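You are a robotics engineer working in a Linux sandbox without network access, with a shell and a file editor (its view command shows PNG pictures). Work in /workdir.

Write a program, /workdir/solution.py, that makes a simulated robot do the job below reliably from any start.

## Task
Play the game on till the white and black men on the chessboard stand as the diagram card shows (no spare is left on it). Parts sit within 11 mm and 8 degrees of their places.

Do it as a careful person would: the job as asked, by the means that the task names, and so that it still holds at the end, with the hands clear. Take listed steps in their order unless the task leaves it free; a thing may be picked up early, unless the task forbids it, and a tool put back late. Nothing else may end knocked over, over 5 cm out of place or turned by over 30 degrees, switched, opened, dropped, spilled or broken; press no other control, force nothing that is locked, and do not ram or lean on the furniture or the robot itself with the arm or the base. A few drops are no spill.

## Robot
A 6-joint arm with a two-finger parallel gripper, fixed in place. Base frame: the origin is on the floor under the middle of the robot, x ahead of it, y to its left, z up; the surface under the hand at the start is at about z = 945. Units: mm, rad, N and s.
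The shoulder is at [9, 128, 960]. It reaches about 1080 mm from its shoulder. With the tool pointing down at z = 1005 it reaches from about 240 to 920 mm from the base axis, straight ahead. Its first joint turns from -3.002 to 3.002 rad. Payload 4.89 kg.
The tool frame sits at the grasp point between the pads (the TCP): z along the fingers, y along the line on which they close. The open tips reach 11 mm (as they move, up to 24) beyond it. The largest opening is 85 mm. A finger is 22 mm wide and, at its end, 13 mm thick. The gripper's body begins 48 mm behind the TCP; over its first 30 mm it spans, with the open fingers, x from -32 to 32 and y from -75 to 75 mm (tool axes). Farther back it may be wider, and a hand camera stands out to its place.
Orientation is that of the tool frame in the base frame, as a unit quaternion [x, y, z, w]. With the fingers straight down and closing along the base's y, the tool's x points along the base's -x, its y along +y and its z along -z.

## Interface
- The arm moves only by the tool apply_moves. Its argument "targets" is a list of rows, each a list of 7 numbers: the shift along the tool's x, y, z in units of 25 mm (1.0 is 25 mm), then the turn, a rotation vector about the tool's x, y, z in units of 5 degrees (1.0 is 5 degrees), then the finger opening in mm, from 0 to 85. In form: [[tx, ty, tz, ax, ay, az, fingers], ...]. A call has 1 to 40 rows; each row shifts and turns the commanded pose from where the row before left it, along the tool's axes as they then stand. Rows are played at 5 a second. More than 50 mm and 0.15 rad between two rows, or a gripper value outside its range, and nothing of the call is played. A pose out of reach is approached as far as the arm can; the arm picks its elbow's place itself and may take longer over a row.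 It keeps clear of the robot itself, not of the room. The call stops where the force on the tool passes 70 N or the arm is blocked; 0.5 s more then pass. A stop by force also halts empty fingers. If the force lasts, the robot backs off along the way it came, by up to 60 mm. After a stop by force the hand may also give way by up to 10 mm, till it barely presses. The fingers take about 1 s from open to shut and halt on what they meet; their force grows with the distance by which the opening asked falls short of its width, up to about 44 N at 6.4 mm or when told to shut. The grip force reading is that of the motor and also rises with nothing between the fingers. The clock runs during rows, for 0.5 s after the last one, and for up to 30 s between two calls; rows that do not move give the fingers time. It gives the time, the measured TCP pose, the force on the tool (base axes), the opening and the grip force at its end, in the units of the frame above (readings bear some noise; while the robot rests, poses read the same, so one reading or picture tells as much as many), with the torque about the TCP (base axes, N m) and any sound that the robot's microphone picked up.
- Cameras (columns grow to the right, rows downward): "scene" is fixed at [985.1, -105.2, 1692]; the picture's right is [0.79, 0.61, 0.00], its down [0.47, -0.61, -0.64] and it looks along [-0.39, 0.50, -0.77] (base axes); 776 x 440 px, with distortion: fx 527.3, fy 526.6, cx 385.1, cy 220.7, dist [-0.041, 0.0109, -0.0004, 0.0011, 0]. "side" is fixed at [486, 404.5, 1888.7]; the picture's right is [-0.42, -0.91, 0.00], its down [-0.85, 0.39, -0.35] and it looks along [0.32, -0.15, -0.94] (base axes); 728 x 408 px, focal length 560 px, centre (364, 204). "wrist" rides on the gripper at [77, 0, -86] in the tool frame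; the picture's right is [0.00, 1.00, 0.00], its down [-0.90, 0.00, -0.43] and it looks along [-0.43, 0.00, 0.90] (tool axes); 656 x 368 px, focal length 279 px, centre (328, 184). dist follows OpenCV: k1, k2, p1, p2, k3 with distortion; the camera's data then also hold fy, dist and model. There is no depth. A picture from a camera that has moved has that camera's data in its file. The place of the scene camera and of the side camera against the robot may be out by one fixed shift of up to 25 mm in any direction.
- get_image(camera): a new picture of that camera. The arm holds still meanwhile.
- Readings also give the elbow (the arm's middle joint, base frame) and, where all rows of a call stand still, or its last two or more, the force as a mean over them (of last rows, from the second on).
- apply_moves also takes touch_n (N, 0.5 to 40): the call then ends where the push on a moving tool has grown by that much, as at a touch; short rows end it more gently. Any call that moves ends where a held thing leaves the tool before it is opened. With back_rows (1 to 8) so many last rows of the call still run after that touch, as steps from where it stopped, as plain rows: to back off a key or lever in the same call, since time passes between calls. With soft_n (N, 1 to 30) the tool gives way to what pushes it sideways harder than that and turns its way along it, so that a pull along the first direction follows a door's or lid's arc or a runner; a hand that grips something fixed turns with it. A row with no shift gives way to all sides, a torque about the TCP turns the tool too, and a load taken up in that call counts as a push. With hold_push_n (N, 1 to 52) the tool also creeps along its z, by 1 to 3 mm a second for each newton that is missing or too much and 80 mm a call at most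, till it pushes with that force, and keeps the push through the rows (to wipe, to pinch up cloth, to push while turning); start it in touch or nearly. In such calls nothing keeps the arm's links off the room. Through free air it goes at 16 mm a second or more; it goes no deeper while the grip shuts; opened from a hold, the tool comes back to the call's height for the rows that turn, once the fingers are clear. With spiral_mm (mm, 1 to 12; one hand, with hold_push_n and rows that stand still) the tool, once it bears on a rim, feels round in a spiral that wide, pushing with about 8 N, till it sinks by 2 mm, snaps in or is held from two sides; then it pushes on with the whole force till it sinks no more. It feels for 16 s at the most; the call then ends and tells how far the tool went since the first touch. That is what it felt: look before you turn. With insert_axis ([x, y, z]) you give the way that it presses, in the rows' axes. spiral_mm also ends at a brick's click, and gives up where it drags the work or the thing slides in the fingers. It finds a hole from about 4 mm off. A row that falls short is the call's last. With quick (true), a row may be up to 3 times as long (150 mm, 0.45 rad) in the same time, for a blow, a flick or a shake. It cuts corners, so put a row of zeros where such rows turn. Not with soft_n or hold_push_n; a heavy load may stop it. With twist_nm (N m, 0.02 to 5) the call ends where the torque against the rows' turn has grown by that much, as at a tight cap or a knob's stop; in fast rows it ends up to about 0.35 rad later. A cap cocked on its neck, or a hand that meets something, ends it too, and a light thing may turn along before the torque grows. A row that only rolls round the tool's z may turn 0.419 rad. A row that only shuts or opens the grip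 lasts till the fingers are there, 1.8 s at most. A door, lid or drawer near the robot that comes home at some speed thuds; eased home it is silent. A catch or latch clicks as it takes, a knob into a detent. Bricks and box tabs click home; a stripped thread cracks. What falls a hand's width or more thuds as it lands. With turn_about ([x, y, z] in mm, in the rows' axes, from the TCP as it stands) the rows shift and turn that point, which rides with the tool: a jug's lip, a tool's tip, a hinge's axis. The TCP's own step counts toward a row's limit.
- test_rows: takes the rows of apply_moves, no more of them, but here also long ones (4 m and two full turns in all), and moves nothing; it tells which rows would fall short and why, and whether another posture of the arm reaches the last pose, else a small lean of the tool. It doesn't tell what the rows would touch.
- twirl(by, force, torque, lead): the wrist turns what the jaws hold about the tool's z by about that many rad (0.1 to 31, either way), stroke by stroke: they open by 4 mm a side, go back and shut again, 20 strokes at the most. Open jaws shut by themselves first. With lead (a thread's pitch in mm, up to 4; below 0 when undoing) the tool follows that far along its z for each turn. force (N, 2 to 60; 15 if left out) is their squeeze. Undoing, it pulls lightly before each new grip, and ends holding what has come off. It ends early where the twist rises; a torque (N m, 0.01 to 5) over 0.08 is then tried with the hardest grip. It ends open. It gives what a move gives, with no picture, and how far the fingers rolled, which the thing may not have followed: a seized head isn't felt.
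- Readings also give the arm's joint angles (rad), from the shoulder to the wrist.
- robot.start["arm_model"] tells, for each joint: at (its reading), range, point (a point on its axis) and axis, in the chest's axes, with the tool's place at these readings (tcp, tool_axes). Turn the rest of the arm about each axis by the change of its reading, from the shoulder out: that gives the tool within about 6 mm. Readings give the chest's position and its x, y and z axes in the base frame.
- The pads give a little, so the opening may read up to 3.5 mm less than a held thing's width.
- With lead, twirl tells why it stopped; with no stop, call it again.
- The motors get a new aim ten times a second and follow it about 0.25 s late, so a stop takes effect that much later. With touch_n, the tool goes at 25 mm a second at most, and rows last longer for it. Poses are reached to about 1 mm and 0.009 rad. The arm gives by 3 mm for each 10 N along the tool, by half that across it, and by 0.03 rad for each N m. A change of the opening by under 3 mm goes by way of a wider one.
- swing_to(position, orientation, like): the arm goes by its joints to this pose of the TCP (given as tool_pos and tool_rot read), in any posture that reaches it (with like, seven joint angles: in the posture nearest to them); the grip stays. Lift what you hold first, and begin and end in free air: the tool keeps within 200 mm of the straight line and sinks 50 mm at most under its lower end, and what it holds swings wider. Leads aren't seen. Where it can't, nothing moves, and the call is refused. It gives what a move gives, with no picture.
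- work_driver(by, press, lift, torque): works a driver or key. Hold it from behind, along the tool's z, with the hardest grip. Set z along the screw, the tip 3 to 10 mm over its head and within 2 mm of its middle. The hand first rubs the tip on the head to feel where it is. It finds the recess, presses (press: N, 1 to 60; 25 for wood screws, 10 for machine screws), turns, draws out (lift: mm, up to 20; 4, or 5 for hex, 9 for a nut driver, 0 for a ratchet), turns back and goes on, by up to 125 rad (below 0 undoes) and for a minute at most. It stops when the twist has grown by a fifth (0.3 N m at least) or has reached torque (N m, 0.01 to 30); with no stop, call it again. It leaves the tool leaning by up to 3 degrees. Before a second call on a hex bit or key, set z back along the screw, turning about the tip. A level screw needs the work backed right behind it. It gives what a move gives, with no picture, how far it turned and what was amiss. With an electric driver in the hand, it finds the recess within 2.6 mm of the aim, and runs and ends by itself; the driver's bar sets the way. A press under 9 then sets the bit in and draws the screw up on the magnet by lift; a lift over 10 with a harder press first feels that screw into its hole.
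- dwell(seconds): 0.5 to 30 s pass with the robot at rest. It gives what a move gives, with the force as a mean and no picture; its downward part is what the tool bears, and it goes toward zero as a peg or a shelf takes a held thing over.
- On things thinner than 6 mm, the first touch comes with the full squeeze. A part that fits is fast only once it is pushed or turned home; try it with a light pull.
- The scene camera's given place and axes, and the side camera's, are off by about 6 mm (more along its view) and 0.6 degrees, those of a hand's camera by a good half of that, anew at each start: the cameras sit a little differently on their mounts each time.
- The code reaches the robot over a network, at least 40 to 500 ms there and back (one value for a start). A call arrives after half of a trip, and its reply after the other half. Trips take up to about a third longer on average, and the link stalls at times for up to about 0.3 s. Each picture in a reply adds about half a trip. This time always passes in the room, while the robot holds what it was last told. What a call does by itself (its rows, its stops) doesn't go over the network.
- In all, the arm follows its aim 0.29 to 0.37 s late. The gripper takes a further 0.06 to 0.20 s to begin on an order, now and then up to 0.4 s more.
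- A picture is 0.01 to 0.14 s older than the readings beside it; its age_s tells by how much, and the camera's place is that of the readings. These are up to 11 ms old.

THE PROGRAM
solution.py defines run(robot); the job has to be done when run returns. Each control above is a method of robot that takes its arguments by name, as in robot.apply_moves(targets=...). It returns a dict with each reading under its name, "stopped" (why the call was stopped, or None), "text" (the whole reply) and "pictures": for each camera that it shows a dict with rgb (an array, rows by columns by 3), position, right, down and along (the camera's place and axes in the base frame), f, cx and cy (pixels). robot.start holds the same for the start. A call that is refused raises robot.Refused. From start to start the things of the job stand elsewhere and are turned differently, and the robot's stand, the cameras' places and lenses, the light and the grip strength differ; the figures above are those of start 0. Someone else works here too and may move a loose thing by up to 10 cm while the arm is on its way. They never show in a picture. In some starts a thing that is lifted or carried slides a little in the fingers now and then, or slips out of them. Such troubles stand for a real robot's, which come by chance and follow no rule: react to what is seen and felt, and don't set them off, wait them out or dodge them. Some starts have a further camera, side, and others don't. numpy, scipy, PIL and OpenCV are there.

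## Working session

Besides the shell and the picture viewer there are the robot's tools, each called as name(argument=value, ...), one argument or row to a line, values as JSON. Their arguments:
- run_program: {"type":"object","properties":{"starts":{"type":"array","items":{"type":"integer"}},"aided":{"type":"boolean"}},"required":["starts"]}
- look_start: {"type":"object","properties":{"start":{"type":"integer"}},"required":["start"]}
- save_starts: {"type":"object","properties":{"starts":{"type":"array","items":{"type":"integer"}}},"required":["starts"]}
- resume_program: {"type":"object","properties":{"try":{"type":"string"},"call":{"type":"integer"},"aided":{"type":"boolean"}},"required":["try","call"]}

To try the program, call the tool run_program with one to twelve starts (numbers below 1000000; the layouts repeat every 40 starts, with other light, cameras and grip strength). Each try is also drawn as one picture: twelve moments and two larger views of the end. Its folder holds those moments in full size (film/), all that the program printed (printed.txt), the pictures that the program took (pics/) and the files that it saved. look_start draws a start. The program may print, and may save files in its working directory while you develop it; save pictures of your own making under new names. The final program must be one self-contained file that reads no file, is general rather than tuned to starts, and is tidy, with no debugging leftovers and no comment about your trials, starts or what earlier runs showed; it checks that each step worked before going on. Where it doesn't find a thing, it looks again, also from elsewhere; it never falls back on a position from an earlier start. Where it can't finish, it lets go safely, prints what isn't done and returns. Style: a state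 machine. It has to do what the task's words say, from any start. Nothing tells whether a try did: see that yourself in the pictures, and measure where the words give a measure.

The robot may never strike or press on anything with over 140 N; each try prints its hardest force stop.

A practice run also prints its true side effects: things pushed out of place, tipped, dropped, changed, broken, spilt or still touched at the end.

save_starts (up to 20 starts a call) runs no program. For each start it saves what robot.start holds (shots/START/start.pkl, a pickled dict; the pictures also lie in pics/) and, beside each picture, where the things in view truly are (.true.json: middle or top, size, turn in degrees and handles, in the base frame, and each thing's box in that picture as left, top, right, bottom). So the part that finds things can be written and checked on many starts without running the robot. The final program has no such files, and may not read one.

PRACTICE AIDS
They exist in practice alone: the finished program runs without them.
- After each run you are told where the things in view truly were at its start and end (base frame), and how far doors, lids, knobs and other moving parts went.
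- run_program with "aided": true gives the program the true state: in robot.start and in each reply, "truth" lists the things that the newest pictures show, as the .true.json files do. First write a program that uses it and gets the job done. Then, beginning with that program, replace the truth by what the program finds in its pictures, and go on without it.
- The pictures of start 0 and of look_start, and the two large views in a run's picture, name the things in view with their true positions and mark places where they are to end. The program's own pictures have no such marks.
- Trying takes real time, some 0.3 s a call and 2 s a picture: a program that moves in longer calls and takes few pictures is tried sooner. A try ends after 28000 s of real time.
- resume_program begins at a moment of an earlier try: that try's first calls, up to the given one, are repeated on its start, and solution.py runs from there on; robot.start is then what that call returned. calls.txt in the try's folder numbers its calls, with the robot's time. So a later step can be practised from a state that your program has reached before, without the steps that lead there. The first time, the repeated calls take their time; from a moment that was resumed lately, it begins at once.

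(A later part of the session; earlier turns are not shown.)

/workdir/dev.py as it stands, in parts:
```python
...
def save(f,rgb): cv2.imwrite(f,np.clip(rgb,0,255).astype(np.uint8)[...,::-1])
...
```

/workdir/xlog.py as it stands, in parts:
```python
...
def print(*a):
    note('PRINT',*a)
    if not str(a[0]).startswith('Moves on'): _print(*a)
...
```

```bash
cd /workdir && cat parts/p50_card.py parts/p60_see.py
```

```text
# ---------------------------------------------------------------- the card

CELL = 48               # pixels to a square in the flattened picture of the card
SQUARES = list(itertools.product(range(8), repeat=2))
# The diagram's signs in nine rows from the top: their left edges, then their right edges.
SIGNS = {
    "pawn": (21, 20, 17, 16, 16, 14, 11, 9, 9, 27, 28, 30, 32, 32, 34, 37, 39, 39),
    "rook": (10, 11, 13, 14, 14, 14, 14, 12, 10, 38, 37, 35, 34, 34, 34, 34, 36, 38),
    "knight": (20, 14, 12, 11, 10, 10, 10, 14, 13, 25, 26, 30, 33, 35, 36, 37, 38, 38),
    "bishop": (20, 19, 17, 16, 16, 17, 17, 16, 13, 28, 28, 31, 32, 32, 30, 30, 32, 35),
    "queen": (21, 13, 8, 10, 11, 13, 13, 13, 13, 26, 35, 40, 38, 36, 35, 34, 34, 34),
    "king": (21, 19, 10, 7, 6, 7, 9, 12, 12, 27, 28, 38, 41, 42, 41, 39, 36, 36),
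}


def square_name(square):
    return "abcdefgh"[square[0]] + str(square[1] + 1)


def standing_grids(view):
    """The diagrams in a picture, each counted from its lower left corner."""
    grids = [grid for grid in find_grids(view) if grid.pose(CARD_SQUARE)[2, 2] < 0.85]
    return [grid if grid.pose(CARD_SQUARE)[2, 1] > 0 else grid.turned().turned() for grid in grids]


def flatten_card(grids, seat):
    """The diagram and the list beside it, seen square on and merged. Cream is 1; unseen is nan."""
    across, down = np.meshgrid(np.arange(int(11.2 * CELL)) + 0.5, np.arange(8 * CELL) + 0.5)
    total, weights = 0.0, 0.0
    for grid in grids:
        spots = warp(grid.mapping, np.dstack([across / CELL, 8 - down / CELL]))
        hidden = sample(finger_mask(grid.view, seat).astype(np.float32), spots) > 0
        sharpness = np.linalg.norm(np.gradient(spots, axis=1), axis=-1) ** 4
        weight = (sharpness * (grid.view.holds(spots, 1) & ~hidden))[..., None]
        cream = np.exp(grid.light[0] - grid.light * [0, 1, 1])[[1, 0, 2]] - 12
        total, weights = total + weight * sample(grid.view.rgb, spots) / cream, weights + weight
    return (total / np.where(weights > 0, weights, np.nan)).astype(np.float32)


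def read_diagram(card):
    """The men shown, as {square: (colour, kind)}, and the yellow squares, on which moves end."""
    position, yellow = {}, set()
    for file, rank in SQUARES:
        cell = card[(7 - rank) * CELL:(8 - rank) * CELL, file * CELL:(file + 1) * CELL]
        ground = np.median(cell[6:30, [3, 4, -5, -4]], axis=(0, 1))
        if ground[2] < 0.6 * ground[0]:
            yellow.add((file, rank))
        ink = np.abs(cell - ground).max(axis=-1) > 0.14
        rows = np.pad(ink[4:40, 5:-5].reshape(9, 4, -1).sum(axis=1) >= 2, ((0, 0), (5, 5)))
        if rows.mean() > 0.05:
            edges = np.concatenate([rows.argmax(axis=1), CELL - rows[:, ::-1].argmax(axis=1)])
            edges = np.where(np.tile(rows.any(axis=1), 2), edges, CELL // 2)
            kind = min(SIGNS, key=lambda kind: np.abs(edges - SIGNS[kind]).sum())
            position[file, rank] = ("black" if cell[16:38, 18:30, 1].mean() < 0.63 else "white", kind)
    return position, yellow


def runs(flags):
    """Start and end of each run of true values."""
    return np.nonzero(np.diff(np.concatenate([[0], flags, [0]]).astype(int)))[0].reshape(-1, 2)


def glyph_print(ink):
    """A letter's ink, cut to its bounds and scaled, as a unit vector."""
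    ink = cv2.resize(ink, None, fx=4, fy=4)
    x, y, width, height = cv2.boundingRect((ink > 0.5 * ink.max()).astype(np.uint8))
    glyph = cv2.resize(ink[y:y + height, x:x + width], (14, 20), interpolation=cv2.INTER_AREA)
    glyph = cv2.GaussianBlur(glyph, (0, 0), 0.8)
    return unit((glyph - glyph.mean()).ravel() + 1e-6)


def printed_glyph(letter):
    sheet = Image.new("L", (120, 160))
    pen = ImageDraw.Draw(sheet)
    pen.text((60, 110), letter, 255, ImageFont.load_default(100), "ms", stroke_width=2)
    if letter == "1":
        pen.rectangle((38, 101, 88, 112), 255)
    return glyph_print(np.asarray(sheet, np.float32))


def read_word(word, glyphs):
    """How like the name of each square a word is."""
    third = word.shape[1] // 3
    cut = third + np.argmin(word.max(axis=0)[third:-third])
    return np.add.outer(glyphs[:8] @ glyph_print(word[:, :cut]), glyphs[8:] @ glyph_print(word[:, cut:])).ravel() / 2


def read_lines(card):
    """For each move in the list: its side, and how like each square's name its two words are."""
    paper = card[:, 8 * CELL + 6:, 1]
    ink = np.clip(1 - paper / np.percentile(paper, 70), 0, 1)
    bullets, text, lines = ink[:, 11:18], ink[:, 28:], []
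    glyphs = np.array([printed_glyph(letter) for letter in "abcdefgh12345678"])
    for top, bottom in runs((text > 0.3).any(axis=1)):
        line = text[top:bottom]
        marks = runs((line > 0.3).any(axis=0))
        if len(marks) < 3 or bottom - top < 0.3 * CELL:
            continue
        first, second = np.sort(np.argsort(marks[1:, 0] - marks[:-1, 1])[-2:])
        words = line[:, marks[0, 0]:marks[first, 1]], line[:, marks[second + 1, 0]:marks[-1, 1]]
        if second == first + 1 and all(0.7 < word.shape[1] / (bottom - top) < 1.8 for word in words):
            middle = (top + bottom) // 2
            side = "black" if bullets[middle - 3:middle + 4].mean() > 0.4 else "white"
            lines.append((side, *(read_word(word, glyphs) for word in words)))
    return lines


def may_move(colour, kind, start, end):
    across, ahead = abs(end[0] - start[0]), (end[1] - start[1]) * (1 if colour == "white" else -1)
    straight, slanting = across == 0 or ahead == 0, across == abs(ahead)
    return {"pawn": (across, ahead) in ((0, 1), (0, 2), (1, 1)), "knight": across * abs(ahead) == 2,
            "bishop": slanting, "rook": straight, "queen": straight or slanting,
            "king": max(across, abs(ahead)) == 1 or (across, ahead) == (2, 0)}[kind]


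def read_card(card):
    """The position before the listed moves, and those moves; None unless list and diagram agree."""
    if np.isnan(card).any():
        return None
    (position, yellow), moves = read_diagram(card), []
    for side, starts, ends in reversed(read_lines(card)):
        choices = [(starts[i] + ends[j], start, end)
                   for j, end in enumerate(SQUARES) if position.get(end, [None])[0] == side
                   for i, start in enumerate(SQUARES)
                   if start not in position and may_move(*position[end], start, end)]
        if not choices or max(choices)[0] < starts.max() + ends.max() - 0.2:
            return None
        _, start, end = max(choices)
        position[start] = position.pop(end)
        moves.insert(0, (start, end))
    return (position, moves) if moves and yellow <= {end for _, end in moves} else None


# ---------------------------------------------------------------- seeing the men

COLOURS = ("white", "black")
TONE_LOW, TONE_STEP, TONE_BINS = np.array([-2.8, -1.6, -0.6]), np.array([0.1, 0.04, 0.025]), (36, 60, 48)


def middle_of(square):
    return np.array([square[0] - 3.5, square[1] - 3.5, 0.0]) * SQUARE


def beyond_rim(points):
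    """How far outside the board's rim these points are; below 0 over the board."""
    return np.abs(points[..., :2]).max(axis=-1) - 4 * SQUARE - RIM


def ground_places(extent, step):
    """A grid of places on the board and on the table round it."""
    steps = np.arange(-extent, extent + 1, step)
    places = np.column_stack([*map(np.ravel, np.meshgrid(steps, steps)), np.zeros(len(steps) ** 2)])
    places[beyond_rim(places) > 0, 2] = -BOARD_THICKNESS
    return places


class Man:
    """A chessman: his pose in the board's frame, and the square that he belongs on for now."""

    def __init__(self, colour, kind, square):
        self.colour, self.kind, self.square = colour, kind, square
        self.pose = frame(np.eye(3), middle_of(square or (0, 0)))

    def __str__(self):
        return f"the {self.colour} {self.kind}" + (f" for {square_name(self.square)}" if self.square else "")

    @property
    def foot(self):
        return self.pose[:3, 3]

    @property
    def upright(self):
        return self.pose[2, 2] > 0.9

    def skin(self):
        return carry(self.pose, SKIN[self.kind])

    def in_place(self):
        if self.square is None:
            return beyond_rim(self.skin()).min() > 0
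        return self.upright and np.linalg.norm(self.foot - middle_of(self.square)) < IN_PLACE


def silhouette(view, kind, pose):
    """Rows and columns of the pixels that a man covers."""
    rings = view.project(carry(pose, MESH[kind]))
    low = np.clip(rings.min(axis=(0, 1)), 0, view.size).astype(int)
    high = np.clip(rings.max(axis=(0, 1)) + 2, 0, view.size).astype(int)
    canvas = np.zeros((high - low)[::-1], np.uint8)
    if canvas.size:
        rings = np.round((rings - low) * 8).astype(np.int32)
        for pair in np.concatenate([rings[1:], rings[:-1]], axis=1):
            cv2.fillConvexPoly(canvas, cv2.convexHull(pair), 1, cv2.LINE_4, 3)
    rows, cols = np.nonzero(canvas)
    return rows + low[1], cols + low[0]


class Sight:
    """A picture of the hand's camera, and for each pixel how much more like a man than the ground it is."""

    def __init__(self, view, board):
        self.view, self.clear = board.adopt(view), ~finger_mask(view, board.seat)
        pixels = np.dstack(np.meshgrid(*map(np.arange, view.size)))
        self.clear &= view.holds(pixels, 1)
        spots = view.on_level(pixels, 0)[..., :2]
        outside = beyond_rim(spots)
        self.ground = np.select([outside > 0, outside > -RIM], [3, 2], np.floor(spots / SQUARE).sum(axis=-1) % 2)
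        self.tones = log_colour(cv2.GaussianBlur(view.rgb, (0, 0), 0.6))
        self.evidence = {}

    def cover(self, men):
        """How many of these men lie on each pixel."""
        count = np.zeros(self.clear.shape, np.uint8)
        for man in men:
            count[silhouette(self.view, man.kind, man.pose)] += 1
        return count

    def tone_bins(self, men):
        """Each pixel's colour, taken against that of the cream squares, as the number of a bin."""
        cream = (self.ground == 1) & self.clear & (self.cover(men) == 0)
        tones = self.tones - np.median(self.tones[cream if cream.any() else self.clear], axis=0)
        bins = ((tones - TONE_LOW) / TONE_STEP).astype(int)
        return np.ravel_multi_index(np.moveaxis(bins, -1, 0), TONE_BINS, mode="clip")

    def weigh(self, palette, men):
        white, black, *grounds = palette[:, self.tone_bins(men)]
        ground = sum(odds * cv2.GaussianBlur((self.ground == k).astype(np.float32), (0, 0), 1.0)
                     for k, odds in enumerate(grounds))
        whole = white + black + ground
        for colour, odds in zip(COLOURS, (white, black)):
            self.evidence[colour] = ((2 * odds - whole) / (whole + 2e-6) * self.clear).astype(np.float32)
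        return self


def learn_palette(sights, men):
    """How often each colour occurs on white men, black men, dark squares, light squares, rim and table."""
    counts = np.zeros((6, np.prod(TONE_BINS)))
    for sight in sights:
        white, black = ((sight.cover([man for man in men if man.colour == colour]) > 0).astype(np.uint8)
                        for colour in COLOURS)
        bare = cv2.dilate(white | black, np.ones((3, 3))) == 0
        masks = [cv2.erode(own & ~other, np.ones((4, 4))) > 0 for own, other in ((white, black), (black, white))]
        bins = sight.tone_bins(men)
        for row, mask in zip(counts, masks + [bare & (sight.ground == k) for k in range(4)]):
            row += np.bincount(bins[mask & sight.clear], minlength=len(row))
    smooth = gaussian_filter(counts.reshape(6, *TONE_BINS), (0, 1, 1, 1)).reshape(6, -1)
    return (smooth / np.maximum(smooth.sum(axis=1, keepdims=True), 1)).astype(np.float32)


class Survey:
    """Fits the men to a set of pictures. Each man is judged on the pixels that no other covers."""

    def __init__(self, sights, men):
        self.sights, self.covers, self.drawn = sights, [sight.cover([]) for sight in sights], {}
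        for man in men:
            self.enter(man)

    def enter(self, man):
        self.drawn[man] = [silhouette(sight.view, man.kind, man.pose) for sight in self.sights]
        for cover, pixels in zip(self.covers, self.drawn[man]):
            cover[pixels] += 1

    def withdraw(self, man):
        for cover, pixels in zip(self.covers, self.drawn.pop(man, [])):
            cover[pixels] -= 1

    def support(self, man):
        """Mean evidence on his own pixels (-1 to 1), and their area on him, in mm2 a picture."""
        total, count, shown = 0.0, 0, 0.0
        for sight, cover, pixels in zip(self.sights, self.covers, self.drawn[man]):
            own = (cover[pixels] == 1) & sight.clear[pixels]
            total, count = total + sight.evidence[man.colour][pixels][own].sum(), count + own.sum()
            depth = (man.foot - sight.view.pose[:3, 3]) @ sight.view.pose[:3, 2]
            shown += own.sum() * (depth / sight.view.lens[0, 0]) ** 2
        return total / max(count, 1), shown / len(self.sights)

    def unexplained(self, colour):
        return [sight.evidence[colour] * (cover == 0) for sight, cover in zip(self.sights, self.covers)]

    def best_shift(self, maps, kind, pose, reach):
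        """The pose, shifted on the board by up to `reach`, that covers the most evidence; and that sum."""
        steps = np.linspace(-reach, reach, 25)
        shifts = np.column_stack([*map(np.ravel, np.meshgrid(steps, steps)), np.zeros(625)])
        middle, totals = carry(pose, [0, 0, 0.4 * HEIGHT[kind]]), -0.3 * (shifts ** 2).sum(axis=1)
        for sight, evidence in zip(self.sights, maps):
            rows, cols = silhouette(sight.view, kind, pose)
            if len(rows) < 30:
                continue
            moved = sight.view.project(middle + shifts) - sight.view.project(middle)
            pad = int(np.abs(moved).max()) + 2
            stencil = np.zeros((np.ptp(rows) + 1, np.ptp(cols) + 1), np.float32)
            stencil[rows - rows.min(), cols - cols.min()] = 1
            window = cv2.getRectSubPix(evidence, tuple(np.add(stencil.shape[::-1], 2 * pad)),
                                       ((cols.min() + cols.max()) / 2, (rows.min() + rows.max()) / 2))
            totals += sample(cv2.matchTemplate(window, stencil, cv2.TM_CCORR), moved + pad)
        return frame(pose[:3, :3], pose[:3, 3] + shifts[np.argmax(totals)]), totals.max()

    def fit(self, man, reach, turns=(0,)):
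        """Shift him, and turn him about the vertical, to where the pictures show him best."""
        self.withdraw(man)
        maps = self.unexplained(man.colour)
        middle = carry(man.pose, [0, 0, 0.4 * HEIGHT[man.kind]])
        spins = [frame(turn("z", angle), middle - turn("z", angle) @ middle) for angle in turns]
        fits = [self.best_shift(maps, man.kind, spin @ man.pose, reach) for spin in spins]
        man.pose = max(fits, key=lambda fit: fit[1])[0]
        self.enter(man)

    def settle(self, man, reach):
        """Fit a man from a rough place, whichever way he faces. True if the pictures bear him out."""
        if not man.upright:
            self.fit(man, reach, range(-15, 16, 5))
        else:
            self.fit(man, reach, range(0, 360, 20) if man.kind == "knight" else (0,))
        self.fit(man, 3, (0,) if man.upright and man.kind != "knight" else range(-12, 13, 3))
        support, shown = self.support(man)
        return support > 0.5 and shown > 100

    def search(self, man, extent):
        """Look for a man, standing or lying, among what no other explains. Gives the evidence he covers."""
        self.withdraw(man)
        maps, places, guesses = self.unexplained(man.colour), ground_places(extent, 6), []
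        core = np.outer(np.linspace(0.05, 0.85, 6) * HEIGHT[man.kind], UP)
        for attitude in resting_poses(man.kind):
            points = places[:, None] + carry(attitude, core)
            scores = sum(sample(evidence, sight.view.project(points)).sum(axis=1)
                         for sight, evidence in zip(self.sights, maps))
            for _ in range(3):
                best = np.argmax(scores)
                guesses.append((scores[best], frame(np.eye(3), places[best]) @ attitude))
                scores[np.linalg.norm(places - places[best], axis=1) < 40] = -np.inf
        guesses.sort(key=lambda guess: -guess[0])
        standing = [pose for _, pose in guesses if pose[2, 2] > 0.9]
        lying = [pose for _, pose in guesses if pose[2, 2] < 0.9]
        found = []
        for man.pose in standing + lying[:8]:
            if self.settle(man, 9):
                found.append((self.merit(man, maps), man.pose))
        self.withdraw(man)
        if not found:
            return 0.0
        merit, man.pose = max(found, key=lambda fit: fit[0])
        self.enter(man)
        return merit

    def merit(self, man, maps):
        """The evidence that he covers, less what goes on beyond his outline."""
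        total = 0.0
        for evidence, pixels in zip(maps, self.drawn[man]):
            inside = np.zeros(evidence.shape, np.uint8)
            inside[pixels] = 1
            fringe = cv2.dilate(inside, np.ones((11, 11))) > inside
            total += evidence[pixels].sum() - np.maximum(evidence[fringe], 0).sum()
        return total

    def strays(self, colour):
        """The share of the pictures in which something of this colour is on the board unexplained."""
        blobs = [cv2.erode(((evidence > 0.5) & (sight.ground < 2)).astype(np.uint8), np.ones((9, 9))).sum()
                 for sight, evidence in zip(self.sights, self.unexplained(colour))]
        return np.mean(np.array(blobs) > 25)
```

```bash
cd /workdir && cat parts/p70_plan.py parts/p80_job.py
```

```text
# ---------------------------------------------------------------- planning a transfer

# Height at which a standing man is held, and his width there (mm).
GRIP = {"pawn": (53, 15), "rook": (62, 18), "knight": (57, 16.5), "bishop": (67, 16), "queen": (83, 21),
        "king": (72, 18)}


def raised(pose, height):
    return frame(pose[:3, :3], pose[:3, 3] + height * UP)


class Grasp:
    """A hold on a man, `depth` mm back from the fingertips. Its pose is the tool's, in the board's frame."""

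    def __init__(self, man, axes, point, depth, width, cost):
        self.along = tip_reach(width) - depth
        self.pose, self.width, self.cost = frame(axes, point - self.along * axes[:, 2]), width, cost
        self.held = np.linalg.inv(self.pose) @ man.pose
        self.taking, self.leaving = width + 10, width + 7


@dataclass
class Transfer:
    """The tool's poses, in the board's frame, for taking one man to a goal."""
    man: Man
    goal: np.ndarray
    grasp: Grasp
    way_in: list
    way_across: list
    way_out: list
    cost: float


class Planner:
    """Finds how to take a man elsewhere with the hand and the man clear of all the others."""

    def __init__(self, chain, board, man, men):
        self.chain, self.board, self.man = chain, board, man
        self.others = np.vstack([other.skin() for other in men if other is not man])
        self.tree = cKDTree(self.others)
        self.outward = bearing(board.pose[:3, 3]) - bearing(board.pose[:3, 0])

    def reachable(self, pose, along, most=30):
        """The pose, leant about a point this far along the tool as little as reach demands, or None."""
        pose = self.board.pose @ pose
        leant = self.chain.within_reach(pose, carry(pose, [0, 0, along]), most)
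        return None if leant is None else np.linalg.inv(self.board.pose) @ leant

    def all_reachable(self, poses, along):
        track = [self.reachable(pose, along) for pose in poses]
        return [] if any(pose is None for pose in track) else track

    def hand_room(self, pose, narrow, wide):
        points = (self.others - pose[:3, 3]) @ pose[:3, :3]
        near = (points[:, 2] < 35) & (np.hypot(points[:, 0], points[:, 1]) < 65 - 0.8 * points[:, 2])
        return hand_clearance(points[near], narrow, wide)

    def man_room(self, pose):
        return self.tree.query(carry(pose, SKIN[self.man.kind]), distance_upper_bound=12)[0].min()

    def standing_grasps(self):
        """Holds from above: across a knight's flat sides, and from any side on the round men."""
        man, (height, width) = self.man, GRIP[self.man.kind]
        headings, offsets = self.outward + np.arange(-130, 131, 5), (0,)
        if man.kind == "knight":
            headings, offsets = bearing(man.pose[:3, 0]) + np.array([0, 180]), (0, -2, 2, -4)
        for heading, pitch, offset in itertools.product(headings, (0, -6, 6, -12, 12, -18, 18), offsets):
            swing = abs((heading - self.outward + 180) % 360 - 180)
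            yield Grasp(man, hand_axes(heading, pitch), carry(man.pose, [offset, 0, height]), 17, width,
                        swing / 100 + abs(pitch) / 8 + abs(offset) / 8)

    def way_down(self, pose, width, opening):
        """Clear poses from above the men down to this one, along the tool's z; empty if there are none."""
        back = max(SAFE_HEIGHT - lowest_point(pose), 1) / -pose[2, 2]
        steps = [pose @ nudge([0, 0, -far, 0, 0, 0]) for far in np.linspace(back, 0, 2 + int(back / 20))]
        track = self.all_reachable(steps, tip_reach(opening))
        return track if all(self.hand_room(pose, width, opening) > 0.5 for pose in track) else []

    def way_over(self, pick, place, grasp):
        """The lowest clear way, up, across and down, between two poses; empty if there is none."""
        margin = min(4.0, *(self.man_room(pose @ grasp.held) - 0.5 for pose in (pick, place)))
        feet = [carry(pose @ grasp.held, SKIN[self.man.kind])[:, 2].min() for pose in (pick, place)]

        def clear(pose):
            return (all(self.man_room(raised(pose @ grasp.held, -sag)) > margin for sag in (0, 7))
                    and self.hand_room(pose, grasp.width, grasp.width) > 3)

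        for height in range(14, 140, 6):
            start, end = raised(pick, height - feet[0]), raised(place, height - feet[1])
            if not all(map(clear, between(start, end, 7, 0.1))):
                continue
            across = self.all_reachable([start] + between(start, end, 12, 0.1), grasp.along)
            if all(map(clear, across)):
                up, down = (self.all_reachable([low] + between(low, high, 15, 1)[:-1], grasp.along)
                            for low, high in ((pick, start), (place, end)))
                return up + across + down[::-1] if up and across and down else []
        return []

    def work_out(self, goal, grasp, lean):
        """The transfer with this grasp, if the hand need lean no more than that for reach; or None."""
        pick = self.reachable(grasp.pose, grasp.along, lean)
        place = self.reachable(goal @ np.linalg.inv(grasp.held), grasp.held[2, 3], lean // 2)
        if pick is None or place is None:
            return None
        way_in = self.way_down(pick, grasp.width, grasp.taking)
        way_out = way_in and self.way_down(place, grasp.width, grasp.leaving)[::-1]
        way = way_out and self.way_over(pick, place, grasp)
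        if not way:
            return None
        lift = max(pose[2, 3] for pose in way) - max(pick[2, 3], place[2, 3])
        return Transfer(self.man, goal, grasp, way_in, way, way_out, lift / 15 + 10 * angle_between(pick, grasp.pose))

    def plan(self, goal, grasps):
        """The best transfer of the man to the goal pose with one of these grasps, or None."""
        if self.man_room(goal) < 2:
            return None
        rated = []
        for grasp in grasps:
            room = min(self.hand_room(grasp.pose, grasp.width, grasp.taking),
                       self.hand_room(goal @ np.linalg.inv(grasp.held), grasp.width, grasp.leaving))
            if room > 0.5:
                rated.append((grasp.cost - min(room, 7), grasp))
        rated.sort(key=lambda entry: entry[0])
        for lean in (0, 14):
            found = []
            for cost, grasp in rated:
                if any(angle_between(grasp.pose, other.grasp.pose) < 0.6 for _, other in found):
                    continue
                transfer = self.work_out(goal, grasp, lean)
                if transfer:
                    found.append((cost + transfer.cost, transfer))
            if found:
                return min(found, key=lambda entry: entry[0])[1]
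        return None


# ---------------------------------------------------------------- the job

# Looks at the board: shift of the aim away from the robot, heading against that way, pitch, distance.
BOARD_LOOKS = [(20, -75, 10, 340), (90, -135, 20, 300), (-80, -20, 20, 300), (20, 70, 10, 340),
               (90, 135, 20, 300), (-10, 0, 10, 380)]
# Looks at the card: the aim, in squares right of and above the diagram's middle, and the distance.
CARD_LOOKS = [(1.5, 1, 310), (1.5, 3.5, 270), (1.5, -0.5, 250), (4, 2.5, 230), (4, -1, 220), (-1, 3, 240),
              (-1, -1, 220)]
MOST_TRIES = 6          # transfers of one man toward one square
MOST_SETBACKS = 25


class Job:
    """The state machine. Each state is a method that returns the next state, or None at the end."""

    def __init__(self, robot):
        self.robot, self.arm = robot, Arm(robot)
        views = {name: View(picture) for name, picture in robot.start["pictures"].items()}
        self.eye = np.linalg.inv(self.arm.pose) @ views["wrist"].given
        self.fixed_cameras = [name for name in views if name != "wrist"]
        self.views = list(views.values())
        self.board = self.palette = self.transfer = None
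        self.men, self.lost, self.moves = [], [], None
        self.tries, self.setbacks = Counter(), 0
        self.holding = self.surveyed = False

    # ---- looking

    def look(self, target, heading, pitch, distance):
        """A picture of the hand's camera aimed at the target, in a list; empty if that is out of reach."""
        axes = hand_axes(heading, pitch)
        pose = frame(axes, target - axes @ carry(self.eye, [0, 0, distance]))
        pose = self.arm.chain.within_reach(pose, target)
        if pose is None or (self.board and lowest_point(pose) < self.floor):
            return []
        self.arm.opening = 85.0
        self.arm.travel(pose, self.floor if self.board else lowest_point(self.arm.aim))
        return [self.arm.view()]

    @property
    def floor(self):
        return self.board.pose[2, 3] + SAFE_HEIGHT

    def look_over_board(self):
        """Pictures of the board from all sides, from which its place is measured anew."""
        views, grids = [], []
        for outward, heading, pitch, distance in BOARD_LOOKS:
            middle = self.board.pose[:3, 3]
            for view in self.look(middle + outward * unit(middle * [1, 1, 0]), bearing(middle) + heading,
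                                  pitch, distance):
                views.append(view)
                grids += lying_grids(view)[:1]
        if len(grids) >= 3:
            self.board.move_to(grids)
            if self.board.calibrate(grids) < 0.5:
                return views
        self.views = views
        raise BoardMissing("the board is not seen clearly")

    def glance(self, man, reach):
        """One picture from where the hand is, to refit a man. Raises a setback if any is not as thought."""
        survey = Survey([Sight(self.arm.view(), self.board).weigh(self.palette, self.men)], self.men)
        survey.fit(man, reach)
        for other in self.men:
            support, shown = survey.support(other)
            if support < 0.35 and (other is man or shown > 450):
                raise Setback(f"{other} is not where he was thought to be")
        if any(survey.strays(colour) for colour in COLOURS):
            raise Setback("something stands on the board where nothing was")

    # ---- states

    def find_board(self):
        start = self.arm.aim[:3, 3].copy()
        for swing in (0, 0, -35, 35, -70, 70, -105, 105, None):
            grids = [grid for view in self.views for grid in lying_grids(view)]
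            if grids:
                self.board = self.board or Board()
                self.board.move_to(grids)
                return self.measure_board
            if swing is not None:
                target = turn("z", swing) @ [700, 0, start[2] - 250]
                self.views = self.look(target, swing, 0, 450) + [self.arm.view(name) for name in self.fixed_cameras]
        print("The chessboard was not found.")
        return self.finish

    def measure_board(self):
        self.board_views = self.look_over_board()
        return self.read_card if self.moves is None else self.survey

    def find_card(self):
        """The pose of the diagram, from the pictures so far or from a look round; or None."""
        views = self.views + self.board_views
        for swing in (0, 45, -45, 90, -90, 130, -130, None):
            grids = [grid for view in views for grid in standing_grids(view)]
            if grids:
                return max(grids, key=lambda grid: len(grid.nodes)).pose(CARD_SQUARE)
            if swing is not None:
                heading = bearing(self.board.pose[:3, 3]) + swing
                target = self.board.pose[:3, 3] + turn("z", heading) @ [250, 0, 200]
                views = self.look(target, heading, -40, 400) + [self.arm.view(name) for name in self.fixed_cameras]
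        return None

    def read_card(self):
        card, grids = self.find_card(), []
        for right, above, distance in CARD_LOOKS if card is not None else []:
            target = carry(card, np.array([right, above, 0]) * CARD_SQUARE)
            pitch = np.degrees(np.arcsin(card[2, 2]) - np.arccos(-self.eye[0, 2]))
            for view in self.look(target, bearing(-card[:3, 2]), pitch, distance):
                view.pose = view.given @ self.board.seat
                grids += standing_grids(view)[:1]
            if grids:
                card = grids[0].pose(CARD_SQUARE)
            reading = len(grids) > 1 and read_card(flatten_card(grids, self.board.seat))
            if reading:
                position, self.moves = reading
                self.men = [Man(*man, square) for square, man in position.items()]
                print("Moves on the card:", ", ".join("-".join(map(square_name, move)) for move in self.moves))
                return self.tell_sides
        print("The diagram card could not be read.")
        return self.finish

    def tell_sides(self):
        """Count the squares from white's side, and learn the colours of men and board in this light."""
        def contrast(board_pose):
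            self.board.pose = board_pose
            heads = np.array([man.foot + 20 * UP for man in self.men])
            signs = np.array([1 if man.colour == "white" else -1 for man in self.men])
            spots = [self.board.adopt(view).project(heads) for view in self.board_views]
            return sum((sample(view.rgb[..., 1], pixels) * view.holds(pixels)) @ signs
                       for view, pixels in zip(self.board_views, spots))

        self.board.pose = max([self.board.pose, self.board.pose @ HALF_TURN], key=contrast)
        self.palette = learn_palette([Sight(view, self.board) for view in self.board_views], self.men)
        return self.survey

    def survey(self):
        """Find every man in the pictures of the whole board."""
        everyone = self.men + self.lost
        sights = [Sight(view, self.board).weigh(self.palette, everyone) for view in self.board_views]
        survey = Survey(sights, self.men)
        missing = [man for man in self.men if not survey.settle(man, 7)]
        for man in missing:
            survey.withdraw(man)
        self.lost = [man for man in missing + self.lost if not survey.search(man, 320)]
        self.men = [man for man in everyone if man not in self.lost]
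        self.surveyed = True
        return self.choose

    def choose(self):
        """Put right whoever is off his square; when none is, play the next move."""
        astray = [man for man in self.men if not man.in_place() and self.tries[man, man.square] < MOST_TRIES]
        for man in astray:
            if man.upright:
                planner = Planner(self.arm.chain, self.board, man, self.men)
                self.transfer = planner.plan(frame(man.pose[:3, :3], middle_of(man.square)), planner.standing_grasps())
                if self.transfer:
                    self.tries[man, man.square] += 1
                    return self.approach
        if self.moves and not astray:
            start, end = self.moves.pop(0)
            next(man for man in self.men + self.lost if man.square == start).square = end
            return self.choose
        return self.finish if self.surveyed else self.measure_board

    def follow(self, poses, step, **options):
        """Through poses given in the board's frame. True if the tool came to the last."""
        track = [self.arm.aim]
        for pose in poses:
            track += between(track[-1], self.board.pose @ pose, step, 0.06)
        return self.arm.play(track[1:], **options)

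    def approach(self):
        """Hover over the man, and make sure that he and the others still stand as planned for."""
        man, planned = self.transfer.man, self.transfer.man.pose
        self.arm.opening = self.transfer.grasp.taking
        self.arm.travel(self.board.pose @ self.transfer.way_in[0], self.floor)
        self.glance(man, 5)
        if not is_near(man.pose, planned, 2.5, 0.1):
            raise Setback(f"{man} has shifted")
        man.pose = planned
        return self.grip

    def grip(self):
        self.surveyed = False
        if not self.follow(self.transfer.way_in[1:], 10, touch_n=5):
            raise Setback(f"the fingers met something on the way down to {self.transfer.man}")
        self.arm.set_fingers(0)
        self.holding = True
        self.check_hold()
        return self.carry_over

    def check_hold(self):
        if not -5 < self.arm.gap - self.transfer.grasp.width < 5:
            raise Setback(f"{self.transfer.man} is not held as he should be")

    def carry_over(self):
        way = self.transfer.way_across
        if not self.follow(way[1:-1], 15):
            raise Setback(f"carrying {self.transfer.man} was cut short")
        self.check_hold()
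        return self.set_down

    def set_down(self):
        place = self.transfer.way_across[-1]
        self.follow([raised(place, -4)], 2, touch_n=3)
        self.check_hold()
        self.arm.set_fingers(self.transfer.grasp.leaving)
        self.holding, self.transfer.man.pose = False, self.transfer.goal
        if not self.follow(self.transfer.way_out[1:], 15):
            raise Setback("the hand was held up on its way out")
        return self.check_move

    def check_move(self):
        self.glance(self.transfer.man, 8)
        return self.choose

    def recover(self):
        """Let go, get the hand clear of the men, and look at everything again."""
        if self.holding:
            self.arm.set_fingers(min(self.arm.gap + 8, 85))
            self.holding = False
        if self.board:
            self.arm.glide(raised(self.arm.aim, max(0.0, self.floor - lowest_point(self.arm.aim))), 15)
        return self.measure_board

    def finish(self):
        for man in self.men + self.lost:
            if man in self.lost or not man.in_place():
                print(f"Not done: {man} is not in his place.")
        for move in self.moves or []:
            print("Not played:", "-".join(map(square_name, move)))
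        return None


def run(robot):
    job = Job(robot)
    state = job.find_board
    while state:
        try:
            state = state()
        except (Setback, robot.Refused) as setback:
            print(f"Setback: {setback}.")
            job.setbacks += 1
            state = job.recover if job.setbacks < MOST_SETBACKS else job.finish
```

```bash
cd /workdir && cat mk.py xlog.py dev.py; ls runs shots | head -100
```

```text
import glob,sys
s=''.join(open(f).read() for f in sorted(glob.glob('/workdir/parts/p*.py')))
for f in sys.argv[1:]: s+='\n\n'+open(f).read()
open('/workdir/solution.py','w').write(s.rstrip()+'\n')
import pickle, time, traceback
np.set_printoptions(precision=1,suppress=True,linewidth=200)
_print=print
def note(*a): open('out.txt','a').write(' '.join(str(x) for x in a)+'\n')
def print(*a):
    note('PRINT',*a)
    if not str(a[0]).startswith('Moves on'): _print(*a)
LOG=[]; JOB=[]
class Spy:
    def __init__(s,robot): s.r=robot; s.start=robot.start; s.Refused=robot.Refused; s.last={}; s.n=0; s.truth(robot.start,True)
    def truth(s,o,quiet=False):
        for x in o.get('truth',[]):
            key=(x['name'],tuple(x['centre']),x.get('tilt'))
            if key not in s.last:
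                s.last[key]=1
                if not quiet and JOB and JOB[0].board: note('      TRUTH',x['name'],x['centre'],(carry(np.linalg.inv(JOB[0].board.pose),x['centre'])[:2]/39.05+4.5).round(2).tolist(),'yaw',x['yaw'],'tilt',x['tilt'],x['foot_top_z'])
    def apply_moves(s,**k):
        o=s.r.apply_moves(**k); s.n+=1
        b=JOB[0].board
        p=carry(np.linalg.inv(b.pose),o['tool_pos']) if b else o['tool_pos']
        note(f'   [{s.n}] t={o["time"]} rows',len(k['targets']),'at',p,'gap',o['finger_gap'],o['finger_force'],'F',o['force'],o['stopped'] or '',o.get('sound') or o.get('sounds') or '')
        if any(w in o['text'] for w in ('thud','click','heard','sound')): note('   TEXT',o['text'][:600])
        s.truth(o); return o
    def get_image(s,**k):
        o=s.r.get_image(**k); s.n+=1; note(f'   [{s.n}] picture',k['camera']); s.truth(o); return o
def _wrap(name):
    f=getattr(Job,name)
    def g(self,*a):
        t=time.process_time(); note(name,self.transfer.man if self.transfer and name=='approach' else '')
        if name=='set_down' and globals().get('HELD_PIC',True):
            v=self.arm.view(); LOG.append(('held',dict(v.__dict__,rgb=v.rgb.astype(np.uint8)),self.board.pose,self.board.seat,[(m.colour,m.kind,m.square,m.pose) for m in self.men],self.men.index(self.transfer.man),self.transfer.grasp.held))
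        try: return f(self,*a)
        except Exception:
            note(traceback.format_exc()[-300:]); raise
        finally:
            if name=='check_move': m=self.transfer.man; note('  placed',m,m.foot-(middle_of(m.square) if m.square else 0))
            if name=='survey': note('  off',[(str(m),round(float(np.linalg.norm(m.foot-middle_of(m.square))),1)) for m in self.men if m.square and np.linalg.norm(m.foot-middle_of(m.square))>2.6],'knights',[(m.square and square_name(m.square),round(bearing((self.board.pose@m.pose)[:3,0]))) for m in self.men if m.kind=='knight'])
            if time.process_time()-t>4: note('  cpu',round(time.process_time()-t,1))
    setattr(Job,name,g)
for _n in 'find_board measure_board read_card tell_sides survey choose approach grip carry_over set_down check_move recover finish'.split(): _wrap(_n)
_init=Job.__init__
def _i(self,robot): JOB.append(self); _init(self,robot)
Job.__init__=_i
_view=Arm.view
def _v(self,camera='wrist'):
    v=_view(self,camera); j=JOB[0]
    if j.palette is not None and camera=='wrist': LOG.append((f'p{self.robot.n}',dict(v.__dict__,rgb=v.rgb.astype(np.uint8)),j.board.pose,j.board.seat,[(m.colour,m.kind,m.square,m.pose) for m in j.men],None,None))
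    return v
Arm.view=_v
_run=run
def run(robot):
    JOB.clear(); LOG.clear()
    try: _run(Spy(robot))
    finally: pickle.dump((LOG,JOB[0].palette),open('log.pkl','wb'))
import glob,pickle,json,time
for _f in sorted(glob.glob('/workdir/parts/p*.py')): exec(compile(open(_f).read(),_f,'exec'))
np.set_printoptions(precision=2,suppress=True,linewidth=200)
def start(i): return pickle.load(open(f'/workdir/shots/{i}/start.pkl','rb'))
def truth(i): return json.load(open(f'/workdir/shots/{i}/pics/000_scene.true.json'))['things']
def loadpic(f):
    p=json.load(open(f[:-4]+'.json')); p['rgb']=cv2.imread(f)[...,::-1].copy(); return p
def save(f,rgb): cv2.imwrite(f,np.clip(rgb,0,255).astype(np.uint8)[...,::-1])
def mkview(d):
    v=View.__new__(View); v.__dict__.update(d); v.rgb=v.rgb.astype(np.float32); return v
def survey(s,run='008'):
    log,bp,seat=pickle.load(open(f'/workdir/runs/{run}_start{s}/log.pkl','rb'))
    b=Board(); b.pose=bp; b.seat=seat
    if b.pose[0,0]<0: b.pose=b.pose@HALF_TURN
    return b,{n:b.adopt(mkview(d)) for n,d in log}
_rows=['rnbqkbnr','pp..pppp','...p....','..p.....','...PP...','.....N..','PPP..PPP','RNBQKB.R']
_K=dict(p='pawn',r='rook',n='knight',b='bishop',q='queen',k='king')
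def start_men(): return [Man('white' if c.isupper() else 'black',_K[c.lower()],(i,7-j)) for j,r in enumerate(_rows) for i,c in enumerate(r) if c!='.']
def show(sight,men=None):
    im=sight.view.rgb.copy()
    for m in men or []:
        k=np.zeros(im.shape[:2],np.uint8); k[silhouette(sight.view,m.kind,m.pose)]=1
        im[(k>0)&(cv2.erode(k,np.ones((3,3)))==0)]=(255,0,255) if m.colour=='white' else (0,255,255)
    ev=np.dstack([np.clip(sight.evidence['white'],0,1),np.clip(sight.evidence['black'],0,1),np.clip(-np.maximum(sight.evidence['white'],sight.evidence['black']),0,1)*.5])*255
    return np.hstack([im,ev])
def entries(run):
    log,pal=pickle.load(open(f'/workdir/runs/{run}/log.pkl','rb')); out=[]
    for name,d,bp,seat,ms,k,held in log:
        b=Board(); b.pose=bp; b.seat=seat; men=[]
        for c,kd,sq,p in ms:
            m=Man(c,kd,sq); m.pose=p; men.append(m)
        out.append((name,mkview(d),b,men,k,held))
    return out,pal
runs:
003_start0
004_start0
005_start0
006_start1
006_start11
006_start14
006_start16
006_start2
006_start25
007_start12
007_start13
007_start18
007_start19
007_start20
007_start23
007_start42
007_start54
008_start0
008_start10
008_start19
008_start21
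008_start27
009_start0
009_start10
009_start19
009_start43
009_start57
009_start61
009_start67
009_start69
010_start0
010_start19
011_start10
011_start15
011_start17
011_start3
011_start4
011_start5
011_start6
011_start7
011_start8
011_start9
012_start10

shots:
0
1
10
11
12
13
14
15
16
17
18
19
2
20
21
22
23
24
25
26
27
28
29
3
4
5
6
7
8
9
```

View /workdir/start0/pics/000_scene.png

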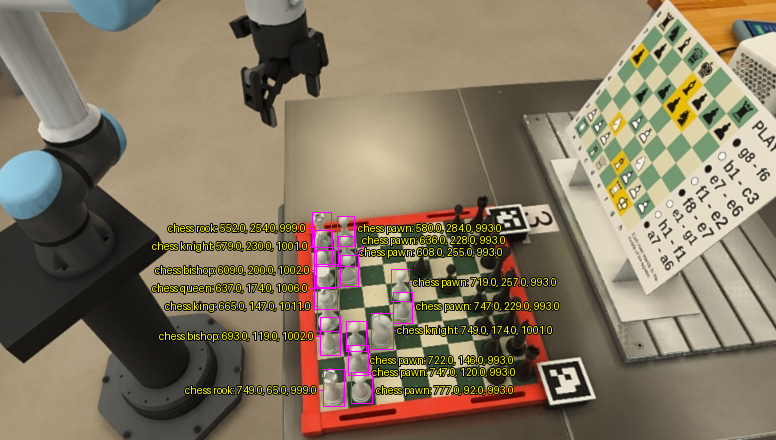

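```bash
cd /workdir && cat > t8.py <<'E'
from dev import *
F=pickle.load(open('v/flat.pkl','rb'))
print(type(F), list(F) if isinstance(F,dict) else len(F))
E
python t8.py; cat shots/0/pics/000_scene.true.json | head -c 3000
```

```text
<class 'dict'> [0, 19, 10, 43, 57, 61, 67, 69, 6]
{"time_s": 0.0, "things": [{"name": "chess rook", "centre": [552.0, 254.0, 999.0], "size": [30.0, 30.0, 71.0], "yaw": -163.0, "tilt": 0, "foot_top_z": [963.0, 1034.0], "box": [312, 212, 331, 247]}, {"name": "chess knight", "centre": [579.0, 230.0, 1001.0], "size": [35.0, 30.0, 77.0], "yaw": 105.0, "tilt": 0, "foot_top_z": [963.0, 1040.0], "box": [314, 230, 332, 266]}, {"name": "chess bishop", "centre": [609.0, 200.0, 1002.0], "size": [30.0, 30.0, 79.0], "yaw": 136.0, "tilt": 0, "foot_top_z": [963.0, 1042.0], "box": [316, 250, 335, 288]}, {"name": "chess queen", "centre": [637.0, 174.0, 1006.0], "size": [32.0, 32.0, 86.0], "yaw": -141.0, "tilt": 0, "foot_top_z": [963.0, 1049.0], "box": [314, 264, 337, 309]}, {"name": "chess king", "centre": [665.0, 147.0, 1011.0], "size": [32.0, 32.0, 97.0], "yaw": -92.0, "tilt": 0, "foot_top_z": [963.0, 1060.0], "box": [317, 287, 339, 331]}, {"name": "chess bishop", "centre": [693.0, 119.0, 1002.0], "size": [30.0, 30.0, 79.0], "yaw": 36.0, "tilt": 0, "foot_top_z": [963.0, 1042.0], "box": [320, 317, 340, 355]}, {"name": "chess rook", "centre": [749.0, 65.0, 999.0], "size": [30.0, 30.0, 71.0], "yaw": -115.0, "tilt": 0, "foot_top_z": [963.0, 1034.0], "box": [323, 369, 344, 406]}, {"name": "chess pawn", "centre": [580.0, 284.0, 993.0], "size": [30.0, 29.0, 60.0], "yaw": -119.0, "tilt": 0, "foot_top_z": [963.0, 1023.0], "box": [337, 216, 354, 246]}, {"name": "chess pawn", "centre": [608.0, 255.0, 993.0], "size": [30.0, 29.0, 60.0], "yaw": 139.0, "tilt": 0, "foot_top_z":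 [963.0, 1023.0], "box": [338, 236, 355, 266]}, {"name": "chess pawn", "centre": [636.0, 228.0, 993.0], "size": [30.0, 29.0, 60.0], "yaw": -47.0, "tilt": 0, "foot_top_z": [963.0, 1023.0], "box": [340, 255, 358, 286]}, {"name": "chess pawn", "centre": [722.0, 146.0, 993.0], "size": [30.0, 29.0, 60.0], "yaw": 146.0, "tilt": 0, "foot_top_z": [963.0, 1023.0], "box": [346, 321, 366, 351]}, {"name": "chess pawn", "centre": [747.0, 120.0, 993.0], "size": [30.0, 29.0, 60.0], "yaw": 45.0, "tilt": 0, "foot_top_z": [963.0, 1023.0], "box": [348, 345, 368, 375]}, {"name": "chess pawn", "centre": [777.0, 92.0, 993.0], "size": [30.0, 29.0, 60.0], "yaw": -180.0, "tilt": 0, "foot_top_z": [963.0, 1023.0], "box": [351, 372, 372, 403]}, {"name": "chess knight", "centre": [749.0, 174.0, 1001.0], "size": [35.0, 30.0, 77.0], "yaw": 15.0, "tilt": 0, "foot_top_z": [963.0, 1040.0], "box": [371, 313, 393, 349]}, {"name": "chess pawn", "centre": [719.0, 257.0, 993.0], "size": [30.0, 29.0, 60.0], "yaw": -71.0, "tilt": 0, "foot_top_z": [963.0, 1023.0], "box": [391, 269, 409, 301]}, {"name": "chess pawn", "centre": [747.0, 229.0, 993.0], "size": [30.0, 29.0, 60.0], "yaw": 13.0, "tilt": 0, "foot_top_z": [963.0, 1023.0], "box": [393, 292, 412, 323]}]}
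```

```bash
cd /workdir && cat > t8.py <<'E'
from dev import *
F=pickle.load(open('v/flat.pkl','rb'))
ims=[np.nan_to_num(F[k])*220 for k in (0,6)]
save('v/flat2.png',cv2.resize(np.hstack(ims),None,fx=1.5,fy=1.5))
for k in F:
    c=F[k]
    print(k,c.shape,'yellow',np.median(c[6*48+8:6*48+16,4*48+7:4*48+10],axis=(0,1)),'green',np.median(c[4*48+10:4*48+38,1*48+10:1*48+38],axis=(0,1)),np.median(c[4*48+10:4*48+38,10:38],axis=(0,1)),'black',np.median(c[1*48+30:1*48+36,1*48+20:1*48+28],axis=(0,1)),'white',np.median(c[6*48+30:6*48+36,1*48+20:1*48+28],axis=(0,1)))
E
python t8.py
```

```text
0 (384, 537, 3) yellow [1.02 0.87 0.  ] green [0.51 0.73 0.67] [1.01 1.01 1.01] black [0.12 0.12 0.13] white [1.12 1.16 1.36]
19 (384, 537, 3) yellow [1.02 0.9  0.15] green [0.53 0.73 0.68] [1.   1.   0.99] black [0.14 0.13 0.14] white [1.05 1.08 1.27]
10 (384, 537, 3) yellow [1.02 0.86 0.  ] green [0.49 0.7  0.64] [0.99 0.99 0.98] black [0.12 0.11 0.11] white [1.13 1.19 1.36]
43 (384, 537, 3) yellow [1.   0.86 0.  ] green [0.53 0.72 0.66] [0.99 0.98 0.98] black [0.14 0.12 0.13] white [1.04 1.11 1.32]
57 (384, 537, 3) yellow [1.03 0.88 0.  ] green [0.53 0.74 0.67] [1.02 1.02 1.02] black [0.12 0.1  0.1 ] white [1.11 1.18 1.4 ]
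61 (384, 537, 3) yellow [1.02 0.86 0.  ] green [0.53 0.74 0.68] [1.03 1.03 1.03] black [0.14 0.13 0.14] white [1.1  1.15 1.34]
67 (384, 537, 3) yellow [1.02 0.86 0.  ] green [0.5  0.71 0.65] [0.99 0.99 0.99] black [0.12 0.12 0.13] white [1.12 1.18 1.37]
69 (384, 537, 3) yellow [1.03 0.87 0.  ] green [0.52 0.73 0.67] [1.02 1.02 1.02] black [0.12 0.12 0.12] white [1.07 1.18 1.39]
6 (384, 537, 3) yellow [1.04 0.88 0.01] green [0.54 0.75 0.69] [1.04 1.05 1.05] black [0.14 0.14 0.14] white [1.07 1.14 1.37]
```

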